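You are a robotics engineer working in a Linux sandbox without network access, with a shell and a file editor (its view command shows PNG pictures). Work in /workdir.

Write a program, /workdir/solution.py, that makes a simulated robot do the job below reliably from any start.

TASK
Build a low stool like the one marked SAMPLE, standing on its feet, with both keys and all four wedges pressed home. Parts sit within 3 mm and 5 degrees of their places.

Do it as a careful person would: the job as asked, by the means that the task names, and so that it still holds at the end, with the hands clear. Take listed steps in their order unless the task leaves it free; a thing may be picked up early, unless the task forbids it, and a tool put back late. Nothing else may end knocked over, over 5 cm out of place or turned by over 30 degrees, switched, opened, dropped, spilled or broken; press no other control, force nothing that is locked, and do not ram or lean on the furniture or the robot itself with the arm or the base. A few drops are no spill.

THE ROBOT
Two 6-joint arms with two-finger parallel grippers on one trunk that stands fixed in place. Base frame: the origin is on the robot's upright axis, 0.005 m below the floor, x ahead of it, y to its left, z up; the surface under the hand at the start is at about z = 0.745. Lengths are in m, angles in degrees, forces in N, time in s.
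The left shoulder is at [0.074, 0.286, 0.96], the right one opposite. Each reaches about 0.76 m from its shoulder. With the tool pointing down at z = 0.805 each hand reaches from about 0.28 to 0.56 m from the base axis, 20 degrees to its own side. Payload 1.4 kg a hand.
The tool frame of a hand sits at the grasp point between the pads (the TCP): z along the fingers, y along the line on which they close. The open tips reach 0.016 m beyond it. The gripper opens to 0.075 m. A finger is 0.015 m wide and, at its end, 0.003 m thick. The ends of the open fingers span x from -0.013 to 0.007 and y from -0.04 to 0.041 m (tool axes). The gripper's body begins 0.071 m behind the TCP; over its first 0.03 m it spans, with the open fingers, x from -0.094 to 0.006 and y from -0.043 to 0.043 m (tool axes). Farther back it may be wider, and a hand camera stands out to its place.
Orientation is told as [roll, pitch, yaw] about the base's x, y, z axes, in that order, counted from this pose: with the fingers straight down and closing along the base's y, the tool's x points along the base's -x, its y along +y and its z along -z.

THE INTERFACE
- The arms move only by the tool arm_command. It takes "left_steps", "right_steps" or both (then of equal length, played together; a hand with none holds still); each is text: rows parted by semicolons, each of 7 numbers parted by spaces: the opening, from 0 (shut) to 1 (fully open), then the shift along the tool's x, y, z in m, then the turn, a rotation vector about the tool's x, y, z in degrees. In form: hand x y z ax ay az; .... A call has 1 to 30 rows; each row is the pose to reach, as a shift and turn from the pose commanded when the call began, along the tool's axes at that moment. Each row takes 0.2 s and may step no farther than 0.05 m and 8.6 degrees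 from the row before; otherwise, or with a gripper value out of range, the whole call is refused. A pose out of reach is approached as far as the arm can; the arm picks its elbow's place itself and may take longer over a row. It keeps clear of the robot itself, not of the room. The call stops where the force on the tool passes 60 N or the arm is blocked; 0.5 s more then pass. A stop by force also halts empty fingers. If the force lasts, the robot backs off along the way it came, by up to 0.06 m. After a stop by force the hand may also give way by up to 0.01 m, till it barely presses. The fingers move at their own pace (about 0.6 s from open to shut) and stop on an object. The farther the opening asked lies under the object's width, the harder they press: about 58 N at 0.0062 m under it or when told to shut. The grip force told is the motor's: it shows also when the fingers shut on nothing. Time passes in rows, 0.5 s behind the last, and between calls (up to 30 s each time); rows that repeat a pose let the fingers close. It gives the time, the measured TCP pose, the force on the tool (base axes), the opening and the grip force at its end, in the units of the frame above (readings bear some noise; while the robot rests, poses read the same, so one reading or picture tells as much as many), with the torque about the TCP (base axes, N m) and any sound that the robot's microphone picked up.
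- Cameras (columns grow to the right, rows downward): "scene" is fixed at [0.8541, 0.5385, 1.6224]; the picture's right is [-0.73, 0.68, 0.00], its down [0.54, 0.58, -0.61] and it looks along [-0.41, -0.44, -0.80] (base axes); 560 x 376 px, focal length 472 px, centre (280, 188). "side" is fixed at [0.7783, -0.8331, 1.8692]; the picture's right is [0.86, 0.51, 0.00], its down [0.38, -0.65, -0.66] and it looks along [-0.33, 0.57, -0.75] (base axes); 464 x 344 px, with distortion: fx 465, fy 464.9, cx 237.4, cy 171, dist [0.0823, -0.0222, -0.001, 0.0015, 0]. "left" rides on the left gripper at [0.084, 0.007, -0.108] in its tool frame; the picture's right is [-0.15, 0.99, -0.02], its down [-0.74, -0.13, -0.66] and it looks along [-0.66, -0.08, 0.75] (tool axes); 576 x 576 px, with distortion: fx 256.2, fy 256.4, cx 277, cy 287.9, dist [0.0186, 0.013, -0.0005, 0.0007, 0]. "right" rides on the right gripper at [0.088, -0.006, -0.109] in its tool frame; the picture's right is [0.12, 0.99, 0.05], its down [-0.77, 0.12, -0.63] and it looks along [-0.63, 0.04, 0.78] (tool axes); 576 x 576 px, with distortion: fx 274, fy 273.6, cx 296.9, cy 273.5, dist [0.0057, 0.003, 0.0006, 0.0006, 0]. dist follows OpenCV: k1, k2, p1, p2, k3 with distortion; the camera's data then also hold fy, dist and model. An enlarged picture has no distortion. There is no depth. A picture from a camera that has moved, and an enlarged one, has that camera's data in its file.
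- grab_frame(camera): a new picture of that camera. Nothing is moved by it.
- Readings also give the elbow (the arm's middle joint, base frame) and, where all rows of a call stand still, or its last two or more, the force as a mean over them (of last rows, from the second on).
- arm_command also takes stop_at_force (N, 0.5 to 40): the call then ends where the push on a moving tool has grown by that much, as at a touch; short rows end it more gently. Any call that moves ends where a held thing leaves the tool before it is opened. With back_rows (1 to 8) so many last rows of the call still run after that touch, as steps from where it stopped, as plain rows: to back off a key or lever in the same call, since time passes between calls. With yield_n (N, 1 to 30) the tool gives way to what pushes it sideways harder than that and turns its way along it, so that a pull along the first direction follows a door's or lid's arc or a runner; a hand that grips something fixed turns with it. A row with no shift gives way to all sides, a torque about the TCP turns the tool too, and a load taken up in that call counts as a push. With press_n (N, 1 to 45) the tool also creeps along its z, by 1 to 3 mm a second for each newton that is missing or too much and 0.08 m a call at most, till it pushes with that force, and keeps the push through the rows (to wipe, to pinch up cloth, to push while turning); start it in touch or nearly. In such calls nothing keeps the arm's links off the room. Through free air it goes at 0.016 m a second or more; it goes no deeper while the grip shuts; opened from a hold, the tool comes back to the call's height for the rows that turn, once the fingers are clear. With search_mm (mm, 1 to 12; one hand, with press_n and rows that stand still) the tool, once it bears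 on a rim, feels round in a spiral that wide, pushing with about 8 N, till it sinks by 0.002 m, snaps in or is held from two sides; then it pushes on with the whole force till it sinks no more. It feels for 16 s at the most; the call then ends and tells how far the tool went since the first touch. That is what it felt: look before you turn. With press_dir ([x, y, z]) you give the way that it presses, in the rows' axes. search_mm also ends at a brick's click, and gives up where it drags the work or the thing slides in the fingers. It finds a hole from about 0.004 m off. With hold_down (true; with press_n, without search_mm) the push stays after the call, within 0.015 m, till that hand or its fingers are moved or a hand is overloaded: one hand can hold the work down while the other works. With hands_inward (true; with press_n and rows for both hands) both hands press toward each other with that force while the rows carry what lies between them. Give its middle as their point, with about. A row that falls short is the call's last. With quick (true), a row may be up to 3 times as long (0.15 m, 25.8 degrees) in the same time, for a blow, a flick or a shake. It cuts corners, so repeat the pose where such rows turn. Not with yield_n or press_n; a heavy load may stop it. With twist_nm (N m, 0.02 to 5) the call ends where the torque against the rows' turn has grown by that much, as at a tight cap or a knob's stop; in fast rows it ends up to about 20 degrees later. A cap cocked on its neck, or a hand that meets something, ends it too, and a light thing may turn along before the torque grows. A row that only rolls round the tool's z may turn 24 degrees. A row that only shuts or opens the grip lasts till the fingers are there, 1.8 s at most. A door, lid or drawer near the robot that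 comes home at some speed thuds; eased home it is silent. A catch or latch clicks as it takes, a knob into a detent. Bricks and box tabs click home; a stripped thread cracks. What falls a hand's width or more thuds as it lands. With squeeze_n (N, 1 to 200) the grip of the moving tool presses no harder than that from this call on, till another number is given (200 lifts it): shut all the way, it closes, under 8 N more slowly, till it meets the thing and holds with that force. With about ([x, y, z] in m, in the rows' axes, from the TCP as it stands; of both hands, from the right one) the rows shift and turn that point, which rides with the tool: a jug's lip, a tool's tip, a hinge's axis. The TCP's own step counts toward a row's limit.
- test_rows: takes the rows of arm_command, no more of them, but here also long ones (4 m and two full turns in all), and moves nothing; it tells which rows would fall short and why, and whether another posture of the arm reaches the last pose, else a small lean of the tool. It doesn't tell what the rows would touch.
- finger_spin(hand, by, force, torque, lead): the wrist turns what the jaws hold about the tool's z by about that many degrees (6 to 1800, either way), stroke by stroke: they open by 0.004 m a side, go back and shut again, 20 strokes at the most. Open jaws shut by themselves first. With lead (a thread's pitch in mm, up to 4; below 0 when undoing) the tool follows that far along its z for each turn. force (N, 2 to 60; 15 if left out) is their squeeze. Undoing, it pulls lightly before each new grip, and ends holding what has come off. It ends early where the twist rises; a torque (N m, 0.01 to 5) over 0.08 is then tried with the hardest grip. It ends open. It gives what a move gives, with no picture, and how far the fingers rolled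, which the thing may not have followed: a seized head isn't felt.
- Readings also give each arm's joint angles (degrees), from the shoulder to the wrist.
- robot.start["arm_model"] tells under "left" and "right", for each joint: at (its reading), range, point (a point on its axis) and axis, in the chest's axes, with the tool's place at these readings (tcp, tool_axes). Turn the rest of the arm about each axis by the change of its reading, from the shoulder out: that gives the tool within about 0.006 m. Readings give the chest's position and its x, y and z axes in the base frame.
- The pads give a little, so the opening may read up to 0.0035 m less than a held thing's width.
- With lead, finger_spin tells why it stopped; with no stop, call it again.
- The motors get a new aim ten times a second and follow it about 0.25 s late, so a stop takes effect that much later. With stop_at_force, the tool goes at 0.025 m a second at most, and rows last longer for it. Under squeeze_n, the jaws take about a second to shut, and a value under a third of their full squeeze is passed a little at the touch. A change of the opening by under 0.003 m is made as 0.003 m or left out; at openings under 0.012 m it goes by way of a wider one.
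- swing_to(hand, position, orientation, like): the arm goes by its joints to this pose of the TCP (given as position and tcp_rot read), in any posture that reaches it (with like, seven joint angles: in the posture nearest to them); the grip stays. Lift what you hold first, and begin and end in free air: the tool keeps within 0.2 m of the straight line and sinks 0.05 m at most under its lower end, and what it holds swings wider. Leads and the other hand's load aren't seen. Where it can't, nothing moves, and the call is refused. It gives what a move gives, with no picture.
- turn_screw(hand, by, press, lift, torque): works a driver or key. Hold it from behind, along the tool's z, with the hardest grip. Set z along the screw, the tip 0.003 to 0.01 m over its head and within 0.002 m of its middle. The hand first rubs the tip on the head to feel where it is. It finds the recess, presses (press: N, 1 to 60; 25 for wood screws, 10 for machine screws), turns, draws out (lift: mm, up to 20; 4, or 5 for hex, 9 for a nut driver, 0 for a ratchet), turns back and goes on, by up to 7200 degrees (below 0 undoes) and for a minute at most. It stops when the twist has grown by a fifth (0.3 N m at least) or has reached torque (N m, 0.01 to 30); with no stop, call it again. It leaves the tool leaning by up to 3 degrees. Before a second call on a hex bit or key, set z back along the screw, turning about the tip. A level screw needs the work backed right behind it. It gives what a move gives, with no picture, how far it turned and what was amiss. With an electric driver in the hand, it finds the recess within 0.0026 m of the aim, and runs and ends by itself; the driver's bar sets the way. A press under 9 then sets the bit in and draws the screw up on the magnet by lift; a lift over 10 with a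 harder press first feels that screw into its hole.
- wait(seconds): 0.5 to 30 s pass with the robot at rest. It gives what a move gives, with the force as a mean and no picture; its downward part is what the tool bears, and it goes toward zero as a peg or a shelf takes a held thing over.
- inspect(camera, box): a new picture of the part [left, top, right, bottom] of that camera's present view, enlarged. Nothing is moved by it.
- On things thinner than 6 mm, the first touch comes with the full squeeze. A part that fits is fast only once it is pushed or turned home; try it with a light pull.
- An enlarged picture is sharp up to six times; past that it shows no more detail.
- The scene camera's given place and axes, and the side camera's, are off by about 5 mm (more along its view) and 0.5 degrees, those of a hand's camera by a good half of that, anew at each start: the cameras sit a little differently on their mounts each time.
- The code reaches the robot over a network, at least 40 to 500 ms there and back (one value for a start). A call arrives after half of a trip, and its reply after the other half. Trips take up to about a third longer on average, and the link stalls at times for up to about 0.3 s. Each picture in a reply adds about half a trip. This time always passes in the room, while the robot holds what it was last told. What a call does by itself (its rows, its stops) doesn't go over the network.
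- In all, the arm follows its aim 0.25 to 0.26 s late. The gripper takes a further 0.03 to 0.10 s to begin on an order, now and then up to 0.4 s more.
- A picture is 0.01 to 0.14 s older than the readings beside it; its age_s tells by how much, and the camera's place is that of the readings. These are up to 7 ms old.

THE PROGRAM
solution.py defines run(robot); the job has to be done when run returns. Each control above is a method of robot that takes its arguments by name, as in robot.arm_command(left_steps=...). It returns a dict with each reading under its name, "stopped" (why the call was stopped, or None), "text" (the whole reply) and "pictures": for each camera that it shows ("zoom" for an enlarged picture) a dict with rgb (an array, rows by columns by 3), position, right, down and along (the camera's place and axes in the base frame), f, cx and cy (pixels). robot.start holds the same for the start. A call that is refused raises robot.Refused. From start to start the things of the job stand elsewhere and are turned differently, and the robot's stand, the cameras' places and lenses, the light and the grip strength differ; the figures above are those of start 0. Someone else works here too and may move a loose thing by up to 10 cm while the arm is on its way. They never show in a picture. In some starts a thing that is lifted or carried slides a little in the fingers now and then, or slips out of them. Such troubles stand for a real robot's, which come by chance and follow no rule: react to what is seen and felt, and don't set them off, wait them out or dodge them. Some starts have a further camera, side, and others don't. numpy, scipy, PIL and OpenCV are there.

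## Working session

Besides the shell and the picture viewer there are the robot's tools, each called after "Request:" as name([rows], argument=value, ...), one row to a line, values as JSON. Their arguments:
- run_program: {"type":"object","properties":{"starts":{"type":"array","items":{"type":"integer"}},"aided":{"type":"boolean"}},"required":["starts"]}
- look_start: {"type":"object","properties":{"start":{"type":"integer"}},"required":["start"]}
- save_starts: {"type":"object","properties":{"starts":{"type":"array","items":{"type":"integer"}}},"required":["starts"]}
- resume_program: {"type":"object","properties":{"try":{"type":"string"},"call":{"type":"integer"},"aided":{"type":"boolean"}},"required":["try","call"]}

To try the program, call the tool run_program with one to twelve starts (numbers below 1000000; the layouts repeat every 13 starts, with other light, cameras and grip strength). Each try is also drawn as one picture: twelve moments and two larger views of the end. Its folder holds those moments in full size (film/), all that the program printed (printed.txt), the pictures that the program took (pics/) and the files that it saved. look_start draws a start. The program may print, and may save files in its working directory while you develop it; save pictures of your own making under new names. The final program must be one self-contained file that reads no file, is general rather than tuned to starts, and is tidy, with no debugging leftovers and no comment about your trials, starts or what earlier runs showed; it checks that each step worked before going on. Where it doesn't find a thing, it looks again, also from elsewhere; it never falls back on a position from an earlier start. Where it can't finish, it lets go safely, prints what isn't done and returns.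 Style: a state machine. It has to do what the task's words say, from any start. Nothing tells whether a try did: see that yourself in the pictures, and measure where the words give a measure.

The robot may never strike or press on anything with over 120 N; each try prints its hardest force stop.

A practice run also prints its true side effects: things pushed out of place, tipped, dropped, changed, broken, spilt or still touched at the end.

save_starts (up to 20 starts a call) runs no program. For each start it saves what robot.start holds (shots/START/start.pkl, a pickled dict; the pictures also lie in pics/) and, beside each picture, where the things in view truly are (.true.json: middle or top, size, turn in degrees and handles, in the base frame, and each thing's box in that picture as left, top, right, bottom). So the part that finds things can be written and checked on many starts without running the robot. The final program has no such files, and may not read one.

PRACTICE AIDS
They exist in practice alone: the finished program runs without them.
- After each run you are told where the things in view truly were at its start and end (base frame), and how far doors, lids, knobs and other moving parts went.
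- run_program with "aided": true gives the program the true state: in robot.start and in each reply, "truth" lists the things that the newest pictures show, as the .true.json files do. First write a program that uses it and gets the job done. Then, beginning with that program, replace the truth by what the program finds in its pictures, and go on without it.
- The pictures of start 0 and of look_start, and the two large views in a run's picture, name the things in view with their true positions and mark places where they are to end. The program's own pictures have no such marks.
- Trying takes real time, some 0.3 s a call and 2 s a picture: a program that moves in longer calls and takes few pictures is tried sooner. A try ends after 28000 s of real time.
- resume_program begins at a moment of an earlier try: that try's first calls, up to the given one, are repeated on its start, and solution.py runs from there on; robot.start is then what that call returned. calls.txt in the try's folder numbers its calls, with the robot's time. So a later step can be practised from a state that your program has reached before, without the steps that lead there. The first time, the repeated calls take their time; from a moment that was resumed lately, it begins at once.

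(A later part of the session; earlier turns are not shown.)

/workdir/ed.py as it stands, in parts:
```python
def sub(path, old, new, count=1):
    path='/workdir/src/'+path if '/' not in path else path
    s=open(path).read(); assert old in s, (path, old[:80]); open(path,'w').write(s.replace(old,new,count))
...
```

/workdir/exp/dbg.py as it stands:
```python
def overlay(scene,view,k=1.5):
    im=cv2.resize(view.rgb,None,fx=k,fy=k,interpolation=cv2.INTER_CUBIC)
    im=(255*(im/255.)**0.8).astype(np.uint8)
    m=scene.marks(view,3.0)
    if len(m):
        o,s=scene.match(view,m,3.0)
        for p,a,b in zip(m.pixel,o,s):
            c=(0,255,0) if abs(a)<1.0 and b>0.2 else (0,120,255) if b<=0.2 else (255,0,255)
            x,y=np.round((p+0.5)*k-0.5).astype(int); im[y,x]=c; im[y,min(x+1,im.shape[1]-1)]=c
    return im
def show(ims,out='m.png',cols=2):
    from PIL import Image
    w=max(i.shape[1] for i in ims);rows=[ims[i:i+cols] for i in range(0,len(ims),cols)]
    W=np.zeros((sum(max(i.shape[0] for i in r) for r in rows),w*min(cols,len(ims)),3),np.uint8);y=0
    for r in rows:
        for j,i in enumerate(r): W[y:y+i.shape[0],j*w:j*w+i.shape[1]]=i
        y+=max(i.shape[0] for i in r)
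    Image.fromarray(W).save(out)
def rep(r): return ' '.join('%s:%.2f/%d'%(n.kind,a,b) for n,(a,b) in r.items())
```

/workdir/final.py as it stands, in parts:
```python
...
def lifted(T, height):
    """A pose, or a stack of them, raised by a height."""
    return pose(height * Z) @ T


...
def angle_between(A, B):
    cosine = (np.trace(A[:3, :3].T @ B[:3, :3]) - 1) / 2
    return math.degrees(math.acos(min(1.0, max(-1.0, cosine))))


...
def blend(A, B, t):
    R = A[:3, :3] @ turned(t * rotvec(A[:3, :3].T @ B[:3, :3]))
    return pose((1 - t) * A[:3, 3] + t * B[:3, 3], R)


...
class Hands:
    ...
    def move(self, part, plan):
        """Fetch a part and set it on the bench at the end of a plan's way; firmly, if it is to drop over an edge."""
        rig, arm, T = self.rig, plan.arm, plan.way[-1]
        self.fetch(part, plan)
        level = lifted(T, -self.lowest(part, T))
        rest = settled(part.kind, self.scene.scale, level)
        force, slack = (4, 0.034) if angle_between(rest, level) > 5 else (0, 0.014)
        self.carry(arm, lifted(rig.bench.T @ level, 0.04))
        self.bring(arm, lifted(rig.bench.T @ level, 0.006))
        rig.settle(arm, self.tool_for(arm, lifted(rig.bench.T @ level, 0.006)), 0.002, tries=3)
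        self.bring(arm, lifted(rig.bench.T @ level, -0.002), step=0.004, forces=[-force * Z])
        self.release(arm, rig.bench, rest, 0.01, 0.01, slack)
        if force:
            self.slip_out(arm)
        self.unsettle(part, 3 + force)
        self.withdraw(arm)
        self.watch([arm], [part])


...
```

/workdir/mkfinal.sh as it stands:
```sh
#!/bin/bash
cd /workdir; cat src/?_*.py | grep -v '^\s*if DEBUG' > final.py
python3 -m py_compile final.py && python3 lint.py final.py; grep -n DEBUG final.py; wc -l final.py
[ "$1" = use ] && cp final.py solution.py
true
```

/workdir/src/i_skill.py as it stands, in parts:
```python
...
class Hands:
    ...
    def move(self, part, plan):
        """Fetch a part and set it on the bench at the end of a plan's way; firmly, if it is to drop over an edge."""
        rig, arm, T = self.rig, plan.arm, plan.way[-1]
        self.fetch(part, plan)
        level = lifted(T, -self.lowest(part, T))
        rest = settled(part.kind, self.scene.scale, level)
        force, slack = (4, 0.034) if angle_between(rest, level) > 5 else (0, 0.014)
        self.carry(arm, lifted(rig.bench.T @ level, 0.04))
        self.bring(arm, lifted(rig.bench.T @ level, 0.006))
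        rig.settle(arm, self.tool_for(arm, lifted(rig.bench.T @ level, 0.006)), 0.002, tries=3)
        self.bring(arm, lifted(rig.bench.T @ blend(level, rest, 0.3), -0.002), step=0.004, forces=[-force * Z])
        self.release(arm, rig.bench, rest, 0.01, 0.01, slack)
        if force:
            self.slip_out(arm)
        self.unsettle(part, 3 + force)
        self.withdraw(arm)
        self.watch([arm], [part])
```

```bash
cd /workdir && sed -n 420,810p src/j_job.py
```

```text
        """Take a standing end by its faces, so that it can be brought to its slot shifted by some millimetres."""
        end = slot.part
        for margin in MARGINS:
            plan = self.planner.hold(slot, end.world(), shift, self.rig.things([end]), margin)
            if plan:
                self.hands.take(end, plan)
                self.hands.towed[slot.host.part] = end
                return
        raise Setback("an end can't be held")

    def hold_first_end(self):
        """The holder takes the first end and draws it out, with its foot, to make room for the second."""
        hands, slot, holder = self.hands, self.slots[FIRST], self.planner.holder
        self.take_end(slot, -SPARE)
        self.levelled = False
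        hands.bring(holder, lifted(slot.part.world(), 0.002), self.upright(slot, -SPARE, 2), step=0.008)
        hands.watch([holder], [slot.part], hands.middle(slot.part), 0.22)
        return self.next_step

    def thread(self, home, host, mouth, depth):
        """The builder slides its load along the stretcher's tenon till it is within some millimetres of home."""
        rig, hands, scale = self.rig, self.hands, self.scene.scale
        arm, holder = self.planner.builder, self.planner.holder
        for _ in range(3):
            hands.line_up(arm, lambda: home(61), [host], mouth, [holder])
            held, left = holder.tool.T, 56
            for force in (0, 0, 3, 6, 9):
                push = force * home(0)[:3, 0]
                goal = home(max(left - 14, 36) if left > 46 else depth - 5)
                if force:
                    rig.glide_both({arm: (hands.tool_for(arm, goal), arm.yielding(-push, mouth)),
                                    holder: (held, holder.yielding(push, mouth))}, 0.002)
                    rig.relax(arm, holder)
                else:
                    hands.bring(arm, goal, step=0.003)
                hands.watch([arm, holder], [arm.load, host])
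                left = self.offset(arm.load, home(0))[0] * 1000 / scale
                if DEBUG: print('   thread',force,self.offset(arm.load, home(0))*1000,np.degrees(rotvec(inv(home(0))@arm.load.world())),arm.force,holder.force)
                if left < depth:
                    return
                if left > 53.5:
                    break
        raise Setback("the stretcher doesn't go into an end")

    def fit_stretcher(self):
        hands, arm, holder = self.hands, self.planner.builder, self.planner.holder
        end, stretcher = holder.load, arm.load

        def home(out, height=0):
            return end.world() @ hands.mm(95 + out, 0, 32 + height)

        mouth = (end.world() @ hands.mm(10, 0, 54))[:3, 3]
        hands.carry(arm, home(SPARE + 10, 10))
        hands.watch([holder], [end], mouth, 0.2)
        self.thread(home, end, mouth, 2)
        self.rig.relax(arm)
        sagging = hands.mm(0, 0, 54) @ pose(R=rot(Y, 2)) @ hands.mm(95, 0, -22)
        hands.release(arm, end, sagging, (1, 1.5, 2), (0.5, 1.3, 1.2))
        self.slots[STRETCHER].part, self.levelled = stretcher, False
        hands.withdraw(arm, 0.06)
        hands.unsettle(end, 1)
        hands.watch([arm, holder], [stretcher], hands.middle(stretcher), 0.3)
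        return self.next_step

    def level_stretcher(self):
        """The holder leans the first end back till the stretcher's free tip is a little above its final height."""
        hands, slots, holder = self.hands, self.slots, self.planner.holder
        end, stretcher = slots[FIRST].part, slots[STRETCHER].part
        for _ in range(4):
            level, tip = self.upright(slots[STRETCHER], -SPARE, 3), hands.mm(141, 0, 22)
            point = (level @ tip)[:3, 3]
            self.rig.settle(holder, level @ inv(end.T @ stretcher.T), 0.002, point)
            self.scene.loosen(stretcher, 0.3, 0.3)
            hands.watch([holder], [stretcher], point, 0.25)
            miss = (stretcher.world() @ tip)[:3, 3] - point
            if DEBUG: print('   tip miss',miss*1000)
            if -0.002 < miss[2] < 0.004 and np.linalg.norm(miss) < 0.006:
                self.levelled = True
                return self.next_step
        raise Setback("the stretcher can't be held level")

    def thread_second_end(self):
        """Slide the second end, with its foot, over the stretcher's tip."""
        hands, arm, stretcher = self.hands, self.planner.builder, self.slots[STRETCHER].part

        def home(out):
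            T = stretcher.world()
            x, y, _ = (T @ hands.mm(95, 0, 0))[:3, 3]
            return flat_pose(x, y, 0, yaw_of(T)) @ hands.mm(out, 0, 0) @ pose((T @ hands.mm(141, 0, -31.5))[2, 3] * Z)

        if arm.load is None:
            self.take_end(self.slots[SECOND], -24)
        self.thread(home, stretcher, (stretcher.world() @ hands.mm(141, 0, 22))[:3, 3], 46)
        self.threaded, arm.way_out = True, None
        return self.close_frame

    def gaps(self):
        """How far each end stands off the stretcher's shoulder."""
        stretcher, mortise = self.slots[STRETCHER], self.hands.mm(0, 0, 54)
        return [np.sign(slot.place[0]) * (inv(self.home(slot, stretcher)) @ slot.part.world() @ mortise)[0, 3]
                for slot in (self.slots[FIRST], self.slots[SECOND])]

    def frame_is_open(self):
        """Whether an end is still held, or stands so far off that it would be in its key's way."""
        unkeyed = [gap for gap, key in zip(self.gaps(), self.slots[KEYS]) if key.part is None]
        return bool(self.hands.towed) or (self.closings < 4 and max(unkeyed, default=0) > 0.0018)

    def close_frame(self):
        """Both hands push the ends home on the stretcher and let go."""
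        hands, planner, slots, scale = self.hands, self.planner, self.slots, self.scene.scale
        ends, stretcher = {planner.holder: slots[FIRST], planner.builder: slots[SECOND]}, slots[STRETCHER].part
        for arm, slot in ends.items():
            if arm.load is None:
                self.take_end(slot, 0)
        self.squeeze(1.5, 2, 0.004)
        for force in (4, 8, 14)[min(self.closings, 2):]:
            self.squeeze(0, force, 0.001)
            self.squeeze(-1, 0, 0.001)
            hands.watch(ends, [arm.load for arm in ends])
            if DEBUG: print('   gaps',np.array(self.gaps())*1000)
            if sum(self.gaps()) < 0.003:
                break
        self.closings, hands.towed = self.closings + 1, {}
        self.scene.loosen(planner.stool, (4, 4, 0), (0, 0, 2))
        for arm, slot in ends.items():
            hands.release(arm, planner.stool, slot.home(scale), (2, 0.4, 0.1), (0.2, 1.2, 0.8))
            self.scene.reset(slot.host.part, planner.stool, slot.host.home(scale), (2, 0.6, 0.01), (0.01, 0.01, 1))
        self.jolt()
        for arm in ends:
            hands.withdraw(arm)
        hands.watch(ends, [slot.part for slot in slots[FIRST:SECOND + 1]], hands.middle(stretcher), 0.35)
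        if DEBUG: print('   gaps',np.array(self.gaps())*1000)
        return self.next_step

    def squeeze(self, height, force, step):
        """Push both ends against the stretcher's shoulders, their feet a little ahead."""
        hands, planner, goals = self.hands, self.planner, {}
        for arm, slot, side in ((planner.holder, self.slots[FIRST], 1), (planner.builder, self.slots[SECOND], -1)):
            mortise = self.upright(slot, 0, 54 + height)
            T = mortise @ pose(R=rot(Y, -side)) @ hands.mm(0, 0, -54)
            goals[arm] = hands.tool_for(arm, T), arm.yielding(side * force * mortise[:3, 0], mortise[:3, 3])
        self.rig.glide_both(goals, step)
        if DEBUG: print('   closed',[a.force for a in goals],[np.degrees(rotvec(inv(planner.site)@a.load.world())) for a in goals])

    # -- keys, boards and wedges ---------------------------------------------

    def jolt(self):
        """Allow that the stool has slid and that its joints have worked; the stretcher rests in its mortises."""
        hands, stool = self.hands, self.planner.stool
        hands.unsettle(stool, 1.5)
        for slot in self.slots:
            if slot.kind == "stretcher":
                resting = slot.home(self.scene.scale) @ hands.mm(0, 0, -0.4)
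                self.scene.reset(slot.part, stool, resting, (0.01, 0.01, 0.3), (0.5, 0.15, 0.01))
            elif slot.part:
                self.scene.loosen(slot.part, (0.4, 0.15, 0.1), (0.1, 0.3, 0.2))

    def start_pin(self):
        """Start a key or wedge in its hole: tilted, one edge of its tip dips in and is slid against the wall."""
        rig, hands, planner = self.rig, self.hands, self.planner
        slot, arm = self.next_slot(), self.carrier()
        (rim, tight), host = HOLES[slot.kind], slot.host.part

        def at(height, aside=0.0, tilt=0.0):
            gap = np.sign(slot.lean) * (self.gaps()[int(slot.lean > 0)] / 2 - 0.0006)
            tip = self.seat(slot) @ pose(gap * X) @ hands.mm(*height * Z + aside * tight)
            return tip @ pose(R=rot(np.cross(Z, tight), tilt))

        def has_room(T, slack=0.0):
            tool = hands.tool_for(arm, T)
            return (arm.leeway(tool) > 1
                    and rig.room(arm, [inverse(arm.hand, tool)], arm.gripped + slack, rig.things())[0] > 0.001)

        mouth = at(rim)[:3, 3]
        if DEBUG: pin = arm.load
        hands.carry(arm, at(rim + 16) @ hands.mm(6 * np.sign(slot.lean), 0, 0), [host])
        tilts = [next((side * tilt for tilt in (11, 8, 5) if has_room(at(rim - 5, 0, side * tilt))), 2 * side)
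                 for side in (1, -1)]
        for tilt in sorted(tilts, key=abs, reverse=True) * 3:
            side = np.sign(tilt)
            self.jolt()
            hands.line_up(arm, lambda: at(rim + 5, -2.5 * side, tilt), [host], mouth)
            if DEBUG: print('   lined up',tilt,self.offset(pin, at(rim))*1000,arm.force)
            wall = 2 * side * planner.site[:3, :3] @ tight
            steps = ((-2.5, -2.5, 0 * Z), (-2, 0.5, wall - Z), (-0.7, 0.5, wall - Z), (-6, 0.5, wall - 2 * Z))
            hands.bring(arm, *[at(rim + height, aside * side, tilt) for height, aside, _ in steps], step=0.001,
                        forces=[force for _, _, force in steps])
            if DEBUG: print('   slid',self.offset(pin, at(rim))*1000,arm.force)
            hands.bring(arm, at(rim - 8), step=0.005, forces=[-4 * Z])
            if DEBUG: print('   straight',self.offset(pin, at(rim))*1000,arm.force)
            rig.relax(arm)
            if self.has_entered(arm):
                break
        else:
            raise Setback("the %s doesn't go into its hole" % slot.kind)
        levels = range(27, 5 if slot.kind == "key" else -1, -3)
        deepest = min(itertools.takewhile(lambda height: has_room(at(height - 1), 0.008), levels), default=27)
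        rig.sink(arm, mouth, hands.tool_for(arm, at(deepest))[2, 3], 22 if slot.kind == "key" else 6)
        if deepest == 0:
            rig.press(arm, mouth)
        rig.relax(arm)
        self.leave_pin(arm)
        return self.next_step

    def is_in_hole(self, pin, slack=0.0):
        """Whether a part is a key or wedge with its tip in the next hole, or within some slack of that."""
        slot = self.next_slot()
        if slot is None or slot.kind != pin.kind or pin.kind not in PINS:
            return False
        *aside, height = self.offset(pin, self.seat(slot) @ self.hands.mm(0, 0, HOLES[pin.kind][0]))
        if DEBUG: print('   seen',np.r_[aside,height]*1000)
        return height < slack - 0.0012 and math.hypot(*aside) < slack + 0.008 and tilt_of(pin.world()) < 30

    def has_entered(self, arm):
        """See whether a hand's load has entered the next hole; then it counts as built in and mustn't be pulled."""
        hands, slot, pin = self.hands, self.next_slot(), arm.load
        if self.is_in_hole(pin, 0.02):
            self.jolt()
            hands.unsettle(pin, 0.5)
            hands.compare(hands.pictures([arm], pin.world()[:3, 3] + 0.006 * Z), [slot.host.part, pin])
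            if self.is_in_hole(pin) or "snap" in self.rig.heard:
                slot.part = pin
        return self.slot_of(pin) is not None

    def leave_pin(self, arm):
        hands, planner, pin = self.hands, self.planner, arm.load
        self.slot_of(pin).driven = "snap" in self.rig.heard
        hands.release(arm, planner.stool, inv(planner.site) @ pin.world(), (1, 0.5, 1.5), (1.5, 2, 1), 0.01)
        hands.withdraw(arm, 0.03)
        self.jolt()
        hands.examine(arm, pin)
        if DEBUG: print('   pin',self.offset(pin, self.seat(self.slot_of(pin)))*1000,np.degrees(rotvec(inv(self.seat(self.slot_of(pin)))@pin.world())))

    def height(self, slot):
        """How far a key or wedge stands above its place."""
        return self.offset(slot.part, self.seat(slot))[2]

    def head(self, slot):
        return apply(slot.part.world(), SHAPES[slot.kind].high * Z * self.scene.scale)

    def proud_pins(self):
        """The slots whose key or wedge isn't home yet."""
        return [slot for slot in self.slots if slot.kind in PINS and slot.part and not slot.driven]

    def poise(self, slot):
        """Put shut fingertips just over a key or wedge; return the arm, and its tool's pose for any such height."""
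        rig, planner, pin = self.rig, self.planner, slot.part

        def above(height):
            return pose(self.head(slot) + height * Z, planner.site[:3, :3])

        way = np.array([above(height) for height in (0.02, 0, -0.001 - self.height(slot))])
        plan = planner.approach(make_pokes(), way, rig.things([pin]))
        if DEBUG: DEBUG.plan(pin, plan)
        self.hands.go(plan.arm, above(0.02) @ plan.grasp, 0.0)
        self.hands.watch([plan.arm], [pin])
        rig.glide(plan.arm, above(0.004) @ plan.grasp)
        rig.settle(plan.arm, above(0.004) @ plan.grasp, 0.0012)
        slot.pushes += 1
        return plan.arm, lambda height: above(height) @ plan.grasp

    def ease_off(self, arm, slot, over):
        """Raise the fingertips off a key or wedge and see how far it has gone."""
        pin = slot.part
        pin.T = pin.T @ pose(min(arm.tool.T[2, 3] + arm.force[2] / FLEX - over(0)[2, 3], 0) * Z)
        self.scene.loosen(pin, (0.5, 0.2, 2), (0.5, 1.5, 0.5))
        self.rig.relax(arm)
        self.rig.glide(arm, over(0.025))
        self.jolt()
        self.hands.examine(arm, pin)
        if DEBUG: print('   pin',self.offset(pin, self.seat(slot))*1000,np.degrees(rotvec(inv(self.seat(slot))@pin.world())))

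    def drive_key(self):
        """A key has no firm stop: it is pressed nearly home, then on by short strokes with a look after each."""
        rig, slot = self.rig, self.proud_pins()[0]

        def way():
            """Downward, righting the key and leaning it on its end, which keeps its tip out of the mortise."""
            aim = self.seat(slot) @ self.hands.mm(-6 * np.sign(slot.lean), 0, 64)
            return np.clip((aim[:3, 3] - self.head(slot)) * (30, 30, 0), -0.3, 0.3) - Z

        arm, over = self.poise(slot)
        travel = max(self.height(slot) - 0.005, 0.25 * self.height(slot))
        level, force = rig.sink(arm, self.head(slot), over(-travel)[2, 3], 40, way())
        self.ease_off(arm, slot, over)
        slot.limit, level, idle = max(slot.limit, force) + 8, level + 0.001, 0
        for _ in range(35):
            height = self.height(slot)
            if height < 0.0004 or force > (48 if height < 0.002 else min(slot.limit, 48 if height < 0.012 else 40)):
                break
            level -= min(height * min(0.2 + 0.05 * idle, 0.8), 0.004)
            T, lead = arm.bearing(lifted(over(0), level - over(0)[2, 3]), force * way(), self.head(slot))
            rig.glide(arm, over(0.004), T, T, T, T, step=0.005, leads=[share * lead for share in (0, 0, 0.5, 0.85, 1)])
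            if DEBUG: print('      sink left %.1f force %s'%(1000*(arm.tool.T[2, 3]-level),arm.force))
            force = max(arm.force[2], 0)
            self.ease_off(arm, slot, over)
            idle = idle + 1 if self.height(slot) > height - 0.0004 else 0
        slot.driven = self.height(slot) < 0.0004 * min(slot.pushes, 6)
        self.hands.withdraw(arm, 0.02)
        return self.next_step if slot.driven or self.height(slot) < 0.002 else self.square_key

    def square_key(self):
        """Free a key that has stuck, by pinching it flat against its end."""
        rig, hands, slot = self.rig, self.hands, self.proud_pins()[0]
        end = self.slots[FIRST if slot.lean < 0 else SECOND].part

        def astride(height):
            return end.world() @ hands.mm(8 * np.sign(slot.lean), 0, 96 + height)

        plan = self.planner.approach(make_clamps(), np.array([astride(height) for height in (50, 25, 0)]), rig.things())
        if DEBUG: DEBUG.plan(end, plan)
        hands.go(plan.arm, astride(50) @ plan.grasp, plan.opening)
        hands.watch([plan.arm], [end])
        rig.glide(plan.arm, astride(0) @ plan.grasp)
        rig.settle(plan.arm, astride(0) @ plan.grasp, 0.0015)
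        rig.set_grip(plan.arm, 0, 5)
        rig.set_grip(plan.arm, plan.opening)
        hands.withdraw(plan.arm)
        self.jolt()
        self.scene.loosen(slot.part, (1, 0.2, 0.5), (0.5, 2, 1.5))
        hands.examine(plan.arm, slot.part, [end])
        if DEBUG: print('   pin',self.offset(slot.part, self.seat(slot))*1000,np.degrees(rotvec(inv(self.seat(slot))@slot.part.world())))
        return self.next_step

    def drive_wedge(self):
        """Press a wedge harder and harder till it snaps home."""
        rig, slot = self.rig, self.proud_pins()[0]
        arm, over = self.poise(slot)
        rig.sink(arm, self.head(slot), over(-self.height(slot))[2, 3], 6)
        snapped = rig.press(arm, self.head(slot))
        self.ease_off(arm, slot, over)
        slot.driven = snapped or (slot.pushes > 1 and self.height(slot) < 0.0006)
        self.hands.withdraw(arm, 0.02)
        return self.next_step

    def lay_board(self):
        hands, planner, scale = self.hands, self.planner, self.scene.scale
        slot, arm = self.next_slot(), self.carrier()
        board, ends = arm.load, [self.slots[index].part for index in (FIRST, SECOND)]

        def home(height=0):
            a, b = ((end.world() @ hands.mm(0, slot.place[1], 110 + height))[:3, 3] for end in ends)
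            return flat_pose(*(a + b) / 2, math.degrees(math.atan2(*(b - a)[1::-1])))

        def proud():
            return max((inv(home()) @ board.world() @ hands.mm(x, 0, 0))[2, 3] for x in (-95, 95))

        hands.carry(arm, home(38), ends)
        for _ in range(4):
            hands.line_up(arm, lambda: home(26), ends, [(home(20) @ hands.mm(x, 0, 0))[:3, 3] for x in (-95, 95)])
            hands.bring(arm, home(10), step=0.003)
            self.jolt()
            hands.unsettle(board, 1.5)
            hands.watch([arm], [board])
            if DEBUG: print('   board',self.offset(board, home())*1000,proud()*1000,arm.force)
            if proud() < 0.016 * scale:
                hands.bring(arm, home(-3), step=0.003)
                if DEBUG: print('   board',self.offset(board, home())*1000,proud()*1000,arm.force)
                if proud() < 0.003:
                    break
        else:
            raise Setback("the board doesn't go over its tenons")
        self.rig.relax(arm)
        hands.release(arm, planner.stool, slot.home(scale), (0.5, 0.5, 1.5), (0.5, 1, 0.3), 0.009)
        slot.part = board
        hands.withdraw(arm)
        self.jolt()
        hands.watch([arm], [board], home()[:3, 3], 0.3)
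        if DEBUG: print('   board',self.offset(board, home())*1000,proud()*1000,arm.force)
        return self.next_step

    def inspect_stool(self):
        """Look closely at both ends of the stool; a wedge that stands proud is pressed again."""
        hands = self.hands
        self.jolt()
        for key in self.slots[KEYS]:
            for views in hands.look_round(self.head(key), 0.18, 1):
                hands.compare(views, [slot.part for slot in self.slots[WEDGES]])
        for slot in self.slots[WEDGES]:
            slot.driven = self.height(slot) < 0.001 or slot.pushes > 2
        if DEBUG: DEBUG.final(self)
        if self.proud_pins():
            return self.next_step
        for arm in self.rig.arms.values():
            hands.rest(arm)
        return self.report


def run(robot):
    job = Job(robot)
    job.run(job.survey)
```

```bash
cd /workdir && cat > p20.py <<'EOF'
from ed import sub
f='src/i_skill.py'
sub(f,"""        force, slack = (4, 0.034) if angle_between(rest, level) > 5 else (0, 0.014)
""","""        drop = angle_between(rest, level)
        force, rides_finger = 4 * (drop > 5), drop > 30
""")
sub(f,"lifted(rig.bench.T @ blend(level, rest, 0.3), -0.002)","lifted(rig.bench.T @ level, -0.002)")
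sub(f,"""rest, 0.01, 0.01, slack)
        if force:
""","""rest, 0.01, 0.01, 0.034 if rides_finger else 0.014)
        if rides_finger:
""")
EOF
PYTHONPATH=$PYTHONPATH:. python3 p20.py; sed -n 255,275p src/i_skill.py; cat exp/stoptip.py; cat exp/stopframe.py; cat mkd.sh; ./mkfinal.sh use; awk 'length>120' final.py
```

```text
    def move(self, part, plan):
        """Fetch a part and set it on the bench at the end of a plan's way; firmly, if it is to drop over an edge."""
        rig, arm, T = self.rig, plan.arm, plan.way[-1]
        self.fetch(part, plan)
        level = lifted(T, -self.lowest(part, T))
        rest = settled(part.kind, self.scene.scale, level)
        drop = angle_between(rest, level)
        force, rides_finger = 4 * (drop > 5), drop > 30
        self.carry(arm, lifted(rig.bench.T @ level, 0.04))
        self.bring(arm, lifted(rig.bench.T @ level, 0.006))
        rig.settle(arm, self.tool_for(arm, lifted(rig.bench.T @ level, 0.006)), 0.002, tries=3)
        self.bring(arm, lifted(rig.bench.T @ level, -0.002), step=0.004, forces=[-force * Z])
        self.release(arm, rig.bench, rest, 0.01, 0.01, 0.034 if rides_finger else 0.014)
        if rides_finger:
            self.slip_out(arm)
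        self.unsettle(part, 3 + force)
        self.withdraw(arm)
        self.watch([arm], [part])


_next2=Job.next_step
def next_step(self):
    st=_next2(self)
    if st.__name__ not in ('tip_part','search'):
        print('!! upright [%d]'%self.rig.robot.n); return None
    return st
Job.next_step=next_step
def spy(self,arm,tag):
    robot=self.rig.robot; robot.grab_frame(camera='scene')
    x=min([x for x in robot.truth if x['name'] in KIND],key=lambda x:np.linalg.norm(x['centre']-arm.tool.T[:3,3]))
    low=min(heights(b)[0] for b,_ in arm.hand_bodies(arm.tool.T[None],arm.width))
    print('!!  %-5s tilt %s low %.1f at %s finger low %.1f pitch %.1f F %s'%(tag,x.get('tilt'),1000*(x['foot_top_z'][0]-DEBUG.z0),np.array(x['centre'])*1000,1000*(low-self.rig.floor()),tilt_of(arm.tool.T)-90,arm.force))
_slip=Hands.slip_out
def slip_out(self,arm):
    spy(self,arm,'open'); _slip(self,arm); spy(self,arm,'out')
Hands.slip_out=slip_out
_rel=Hands.release
def release(self,arm,*a):
    if a[-1]==0.034: print('!! pad',apply(inv(arm.load.T),PAD)*1000); spy(self,arm,'down')
    _rel(self,arm,*a)
Hands.release=release


_close=Job.close_frame
def close_frame(self):
    print('!! reached close_frame [%d]'%self.rig.robot.n); return None
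Job.close_frame=close_frame
#!/bin/bash
# debug build; optional arg: state pickles (space separated) to resume from
cd /workdir; cat src/?_*.py exp/dbg.py exp/debug.py > solution.py
if [ -n "$1" ]; then echo "RESUME='$(realpath $1 | tr '\n' ' ')'" >> solution.py; fi
shift; for f in "$@"; do cat $f >> solution.py; done
python3 -m py_compile solution.py
3258 final.py
```

```bash
cd /workdir && cat exp/inject.py; cat cases.txt; grep -n "def handier" -A48 src/h_plan.py
```

```text
import fcntl,inspect as _ins
def _pop():
    with open('/workdir/cases.txt','r+') as f:
        fcntl.flock(f,fcntl.LOCK_EX); L=f.read().split('\n'); f.seek(0); f.truncate(); f.write('\n'.join(L[1:])); return L[0]
CASES=[]; JOB=[]
_play=Rig.play
def play(self,plans,hold=0,**o):
    job=JOB[0] if JOB else None
    if job and CASES and job.carrier() in plans and len(plans)==1:
        arm=job.carrier(); slot,where,frac=CASES[0]; names=[f.function for f in _ins.stack(0)]
        ns=job.next_slot()
        ok=job.slots.index(ns)==slot and ns.kind==arm.load.kind and {'lift':'fetch' in names and 'glide' in names,'travel':'carry' in names and 'travel' in names,'lineup':'line_up' in names,'stop':'bring' in names and 'line_up' not in names}[where]
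        if ok:
            CASES.pop(0); rows=plans[arm]; _play(self,{arm:rows[:max(1,int(len(rows)*frac))]},0)
            print('!! INJECT',slot,arm.load.kind,where,frac,'height %.0f'%(1000*(heights(self.scene.solid(arm.load,arm.load.world()[None]))[0]-self.floor())),'[%d]'%self.robot.n)
            if where!='stop':
                arm.grip=(arm.gripped+0.004)/FULL_OPENING; _play(self,{arm:[(arm.aim,arm.lean)]},4)
                arm.grip=0; _play(self,{arm:[(arm.aim,arm.lean)]},4)
            arm.aim=arm.q
            raise Setback('injected')
    return _play(self,plans,hold,**o)
Rig.play=play
_next=Job.next_step
def next_step(self):
    if not JOB:
        JOB.append(self); line=_pop(); print('!! CASE',line)
        for c in line.split(';'):
            a,b,f=c.split(); CASES.append((int(a),b,float(f)))
        JOB.append(CASES[-1][0])
    st=_next(self)
    if not CASES and st.__name__=='fetch_part' and self.slots.index(self.next_slot())>max(JOB[1],4*(JOB[1]>1)):
        print('!! recovered [%d]'%self.rig.robot.n); return None
    return st
Job.next_step=next_step
493:    def handier(self, part, layout, roll=0):
494-        """A plan that sets a part down in easy reach, rolled by some degrees so that it drops onto its next face."""
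495-        kind, start, arms = part.kind, layout[part], self.rig.free_arms()
496-        grasps, others = self.grasps(kind, start), self.waiting(self.slots[0], layout, part)
497-        after, before = (pose(R=RESTS[kind][rest_of(kind, start) - back]) for back in (roll > 0, 0))
498-        spots, crowding, off_site = self.free_spots(kind, after, others)
499-        onward = np.min([self.lying_costs(arm, self.grasps(kind, after), spots).min(1) for arm in arms], axis=0)
500-        spots = spots @ inv(after) @ blend(before, after, roll / 90)
501-        spots = lifted(spots, self.rig.floor() + 0.001 - heights(self.solid(kind, spots)).min(initial=1))
502-        steps = np.array([pose(0.045 * before[2, :3]), np.eye(4)])
503-        options = []
504-        for arm in arms:
505-            costs = (self.taking_costs(arm, kind, start, others) + self.hand_costs(arm, grasps, spots[:1], [], 0.002)
506-                     + np.max([arm.strain(spots[:, None] @ step @ grasps.T) for step in steps], axis=0))
507-            costs = costs.min(1) + onward + crowding + MOVE * (off_site < 0.03)
508-            options += [(costs[index], arm, spots[index]) for index in np.flatnonzero(np.isfinite(costs))]
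509-        if DEBUG: print('  tip options',len(options),np.sort([o[0] for o in options])[:5])
510-        plans = (self.choose(kind, start, spot @ steps, [arm], others, self.rig.busy(), MARGINS[1], FLIPS[:1])
511-                 for _, arm, spot in sorted(options, key=lambda option: option[0])[:60])
512-        return next(filter(None, plans), None)
513-
514-    def tug(self, part, layout):
515-        """For a part that no hand can take squarely: a plan to take it askew, so that the closing fingers turn it."""
516-        kind, start, arms = part.kind, layout[part], self.rig.free_arms()
517-        grasps, others = self.grasps(kind, start), self.waiting(self.slots[0], layout, part)
518-        if any(np.isfinite(self.taking_costs(arm, kind, start, others)).any() for arm in arms):
519-            return None
520-        options = []
521-        for arm, skew, (grasp, width, cost) in itertools.product(arms, both_ways(10, 20, 30), zip(*grasps)):
522-            pivot = apply(start @ grasp, PAD)
523-            swung = np.array([pose(pivot, rot(Z, share * skew)) @ pose(-pivot) @ start for share in (0.3, 0.65, 1)])
524-            strain = arm.strain(np.array([swung[-1], lifted(swung[-1], 0.045)]) @ grasp).max()
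525-            if np.isfinite(strain):
526-                options.append((cost + strain + (skew / 20) ** 2, arm, swung, grasp, width))
527-        for _, arm, swung, grasp, width in sorted(options, key=lambda option: option[0]):
528-            path = inverse(arm.hand, np.array([lifted(swung[-1] @ grasp, h) for h in (0, 0.012, 0.025, 0.045)]))
529-            if (self.rig.room(arm, path, FULL_OPENING, others + [self.solid(kind, start)], limit=0.003).min() > 0.002
530-                    and clearances(self.solid(kind, swung), others, 0.01).min() > 0.006):
531-                inward = unit((arm.shoulder - start[:3, 3]) * (1, 1, 0))
532-                spots = np.array([shifted(swung[-1], pull * inward) for pull in (0.06, 0.03, 0.0)])
533-                free = ((clearances(self.solid(kind, spots), others, 0.02) > 0.018)
534-                        & (self.on_bench(self.footprint(kind, start), spots) > 0))
535-                spot = spots[free.argmax() if free.any() else -1]
536-                return Plan(arm, inv(start) @ swung[-1], grasp, width, FULL_OPENING, way_down(spot))
537-        return None
```

```bash
cd /workdir && sed -i "s/if a\[-1\]==0.034:/if a[-1] in (0.034,0.014):/" exp/stoptip.py && ./mkd.sh runs/060_start56/state_325.pkl exp/stoptip.py
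```

```text
(no output)
```

Request:
resume_program(try="060_start56", call=325, aided=true)

```text
start 56: the program ran to its end; ended at 561 s after 21 calls; force stops 0; side effects: none; picture: runs/081_start56/film.png
truly, at the start (base frame, m): stool stretcher middle [0.63, 0.028, 0.763], turned -162.0 degrees; stool end middle [0.637, -0.086, 0.816], turned -77.0 degrees; stool foot middle [0.438, 0.346, 0.754], turned 0.0 degrees; seat board middle [0.516, 0.183, 0.751], turned 0.0 degrees; tusk key middle [0.516, -0.144, 0.777], turned -77.0 degrees; stool end middle [0.654, -0.16, 0.816], turned -77.0 degrees; stool foot middle [0.404, 0.596, 0.754], turned -36.0 degrees; seat board middle [0.438, 0.502, 0.751], turned 26.0 degrees; tusk key middle [0.528, -0.199, 0.777], turned -77.0 degrees; tenon wedge middle [0.455, -0.112, 0.767], turned -77.0 degrees; tenon wedge middle [0.465, -0.156, 0.767], turned -77.0 degrees; tenon wedge middle [0.475, -0.201, 0.767], turned -77.0 degrees; tenon wedge middle [0.485, -0.245, 0.767], turned -77.0 degrees
truly, at the end (base frame, m): stool stretcher middle [0.641, 0.022, 0.763], turned -158.0 degrees; stool end middle [0.402, 0.265, 0.818], turned -79.0 degrees; stool foot middle [0.443, 0.031, 0.754], turned 100.0 degrees; seat board middle [0.55, 0.316, 0.751], turned 98.0 degrees; tusk key middle [0.516, -0.144, 0.777], turned -77.0 degrees; stool end middle [0.654, -0.16, 0.816], turned -77.0 degrees; stool foot middle [0.402, 0.265, 0.754], turned -80.0 degrees; seat board middle [0.438, 0.502, 0.751], turned 26.0 degrees; tusk key middle [0.528, -0.199, 0.777], turned -77.0 degrees; tenon wedge middle [0.455, -0.112, 0.767], turned -77.0 degrees; tenon wedge middle [0.465, -0.156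, 0.767], turned -77.0 degrees; tenon wedge middle [0.475, -0.201, 0.767], turned -77.0 degrees; tenon wedge middle [0.485, -0.245, 0.767], turned -77.0 degrees; sample stool middle [0.863, 0.319, 0.825], turned -72.0 degrees
!! pad [-23.8   6.7  20.7]
!!  down  tilt 22 low 0.0 at [647.  10. 766.] finger low -0.3 pitch 17.8 F [-3.9  2.9  4.8]
!! upright [346]
```

```bash
cd /workdir && ./mkd.sh runs/074_start67/state_200.pkl exp/stoptip.py
```

```text
(no output)
```

Request:
resume_program(try="074_start67", call=200, aided=true)

```text
start 67: the program ran to its end; ended at 381 s after 44 calls; force stops 0; side effects: none; picture: runs/082_start67/film.png
truly, at the start (base frame, m): stool stretcher middle [0.605, 0.14, 0.758], turned -99.0 degrees; stool end middle [0.622, -0.1, 0.81], turned -83.0 degrees; stool foot middle [0.477, 0.062, 0.748], turned 9.0 degrees; seat board middle [0.53, 0.407, 0.746], turned 35.0 degrees; tusk key middle [0.495, -0.144, 0.771], turned -83.0 degrees; stool end middle [0.631, -0.173, 0.81], turned -83.0 degrees; stool foot middle [0.385, 0.656, 0.748], turned -111.0 degrees; seat board middle [0.493, 0.553, 0.746], turned 12.0 degrees; tusk key middle [0.501, -0.2, 0.771], turned -83.0 degrees; tenon wedge middle [0.439, -0.107, 0.761], turned -83.0 degrees; tenon wedge middle [0.444, -0.152, 0.761], turned -83.0 degrees; tenon wedge middle [0.45, -0.196, 0.761], turned -83.0 degrees; tenon wedge middle [0.455, -0.24, 0.761], turned -83.0 degrees
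truly, at the end (base frame, m): stool stretcher middle [0.549, 0.18, 0.758], turned 91.0 degrees; stool end middle [0.417, 0.201, 0.811], turned -80.0 degrees; stool foot middle [0.417, 0.201, 0.748], turned 100.0 degrees; seat board middle [0.53, 0.407, 0.746], turned 35.0 degrees; tusk key middle [0.495, -0.144, 0.771], turned -83.0 degrees; stool end middle [0.631, -0.173, 0.81], turned -83.0 degrees; stool foot middle [0.457, -0.026, 0.748], turned -80.0 degrees; seat board middle [0.493, 0.553, 0.746], turned 12.0 degrees; tusk key middle [0.501, -0.2, 0.771], turned -83.0 degrees; tenon wedge middle [0.439, -0.107, 0.761], turned -83.0 degrees; tenon wedge middle [0.444, -0.152, 0.761], turned -83.0 degrees; tenon wedge middle [0.45, -0.196, 0.761], turned -83.0 degrees; tenon wedge middle [0.455, -0.24, 0.761], turned -83.0 degrees
!! pad [-69.2   8.7  20.7]
!!  down  tilt 19 low 0.0 at [573. 187. 760.] finger low 0.7 pitch 18.7 F [-2.8 -3.2  4.8]
!! [226] the stretcher isn't where it should be ['tip_part', 'move', 'watch'] []
!! lost stretcher [231]
!! found stretcher moved 19 turned 9 up [ -0.  -0. 100.] low -0 [242]
!! upright [244]
```

```bash
cd /workdir && ./mkd.sh runs/046_start8/state_214.pkl exp/stoptip.py
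```

```text
(no output)
```

Request:
resume_program(try="046_start8", call=214, aided=true)

```text
start 8: the program ran to its end; ended at 498 s after 67 calls; force stops 0; side effects: none; picture: runs/083_start8/film.png
truly, at the start (base frame, m): stool stretcher middle [0.503, 0.099, 0.756], turned 1.0 degrees; stool end middle [0.613, -0.252, 0.808], turned -86.0 degrees; stool foot middle [0.543, -0.023, 0.747], turned -147.0 degrees; seat board middle [0.621, 0.526, 0.744], turned -153.0 degrees; tusk key middle [0.484, -0.29, 0.769], turned -86.0 degrees; stool end middle [0.618, -0.327, 0.808], turned -86.0 degrees; stool foot middle [0.437, 0.168, 0.747], turned 99.0 degrees; seat board middle [0.496, 0.314, 0.744], turned -145.0 degrees; tusk key middle [0.487, -0.346, 0.769], turned -86.0 degrees; tenon wedge middle [0.429, -0.25, 0.76], turned -86.0 degrees; tenon wedge middle [0.432, -0.295, 0.76], turned -86.0 degrees; tenon wedge middle [0.435, -0.339, 0.76], turned -86.0 degrees; tenon wedge middle [0.439, -0.384, 0.76], turned -86.0 degrees
truly, at the end (base frame, m): stool stretcher middle [0.439, 0.012, 0.793], turned 90.0 degrees; stool end middle [0.438, 0.107, 0.812], turned -90.0 degrees; stool foot middle [0.438, 0.116, 0.748], turned -90.0 degrees; seat board middle [0.621, 0.526, 0.744], turned -153.0 degrees; tusk key middle [0.484, -0.29, 0.769], turned -86.0 degrees; stool end middle [0.637, 0.148, 0.745], turned -71.0 degrees; stool foot middle [0.441, -0.117, 0.747], turned 90.0 degrees; seat board middle [0.496, 0.314, 0.744], turned -145.0 degrees; tusk key middle [0.487, -0.346, 0.769], turned -86.0 degrees; tenon wedge middle [0.429, -0.25, 0.76], turned -86.0 degrees; tenon wedge middle [0.432, -0.295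, 0.76], turned -86.0 degrees; tenon wedge middle [0.435, -0.339, 0.76], turned -86.0 degrees; tenon wedge middle [0.439, -0.384, 0.76], turned -86.0 degrees; sample stool middle [0.918, 0.115, 0.817], turned -176.0 degrees
!! found end moved 119 turned 95 up [  -0. -100.    0.] low 0 [223]
!! [229] the end isn't where it should be ['tip_part', 'leave_end', 'watch'] []
!! lost end [233]
!! found end moved 3 turned 8 up [-13.5   0.   99.1] low 7 [255]
!! pad [-0.5 46.5 14.4]
!!  down  tilt 90 low 0.0 at [635. 154. 776.] finger low 52.0 pitch 24.1 F [-5.6 -3.1  3.7]
!!  open  tilt 90 low 0.0 at [631. 152. 769.] finger low 39.4 pitch 24.1 F [-0.1  0.   0. ]
!!  out   tilt 90 low 0.0 at [637. 148. 745.] finger low 31.4 pitch 32.4 F [-0.  -0.2 -2.5]
!! upright [281]
```

```bash
cd /workdir && cp -r src src_v10 && ./mkfinal.sh use && awk 'length>120' solution.py; grep -n "open(\|pickle\|truth\|DEBUG" solution.py
```

```text
3258 final.py
2550:        if self.threaded and self.frame_is_open():
2988:    def frame_is_open(self):
```

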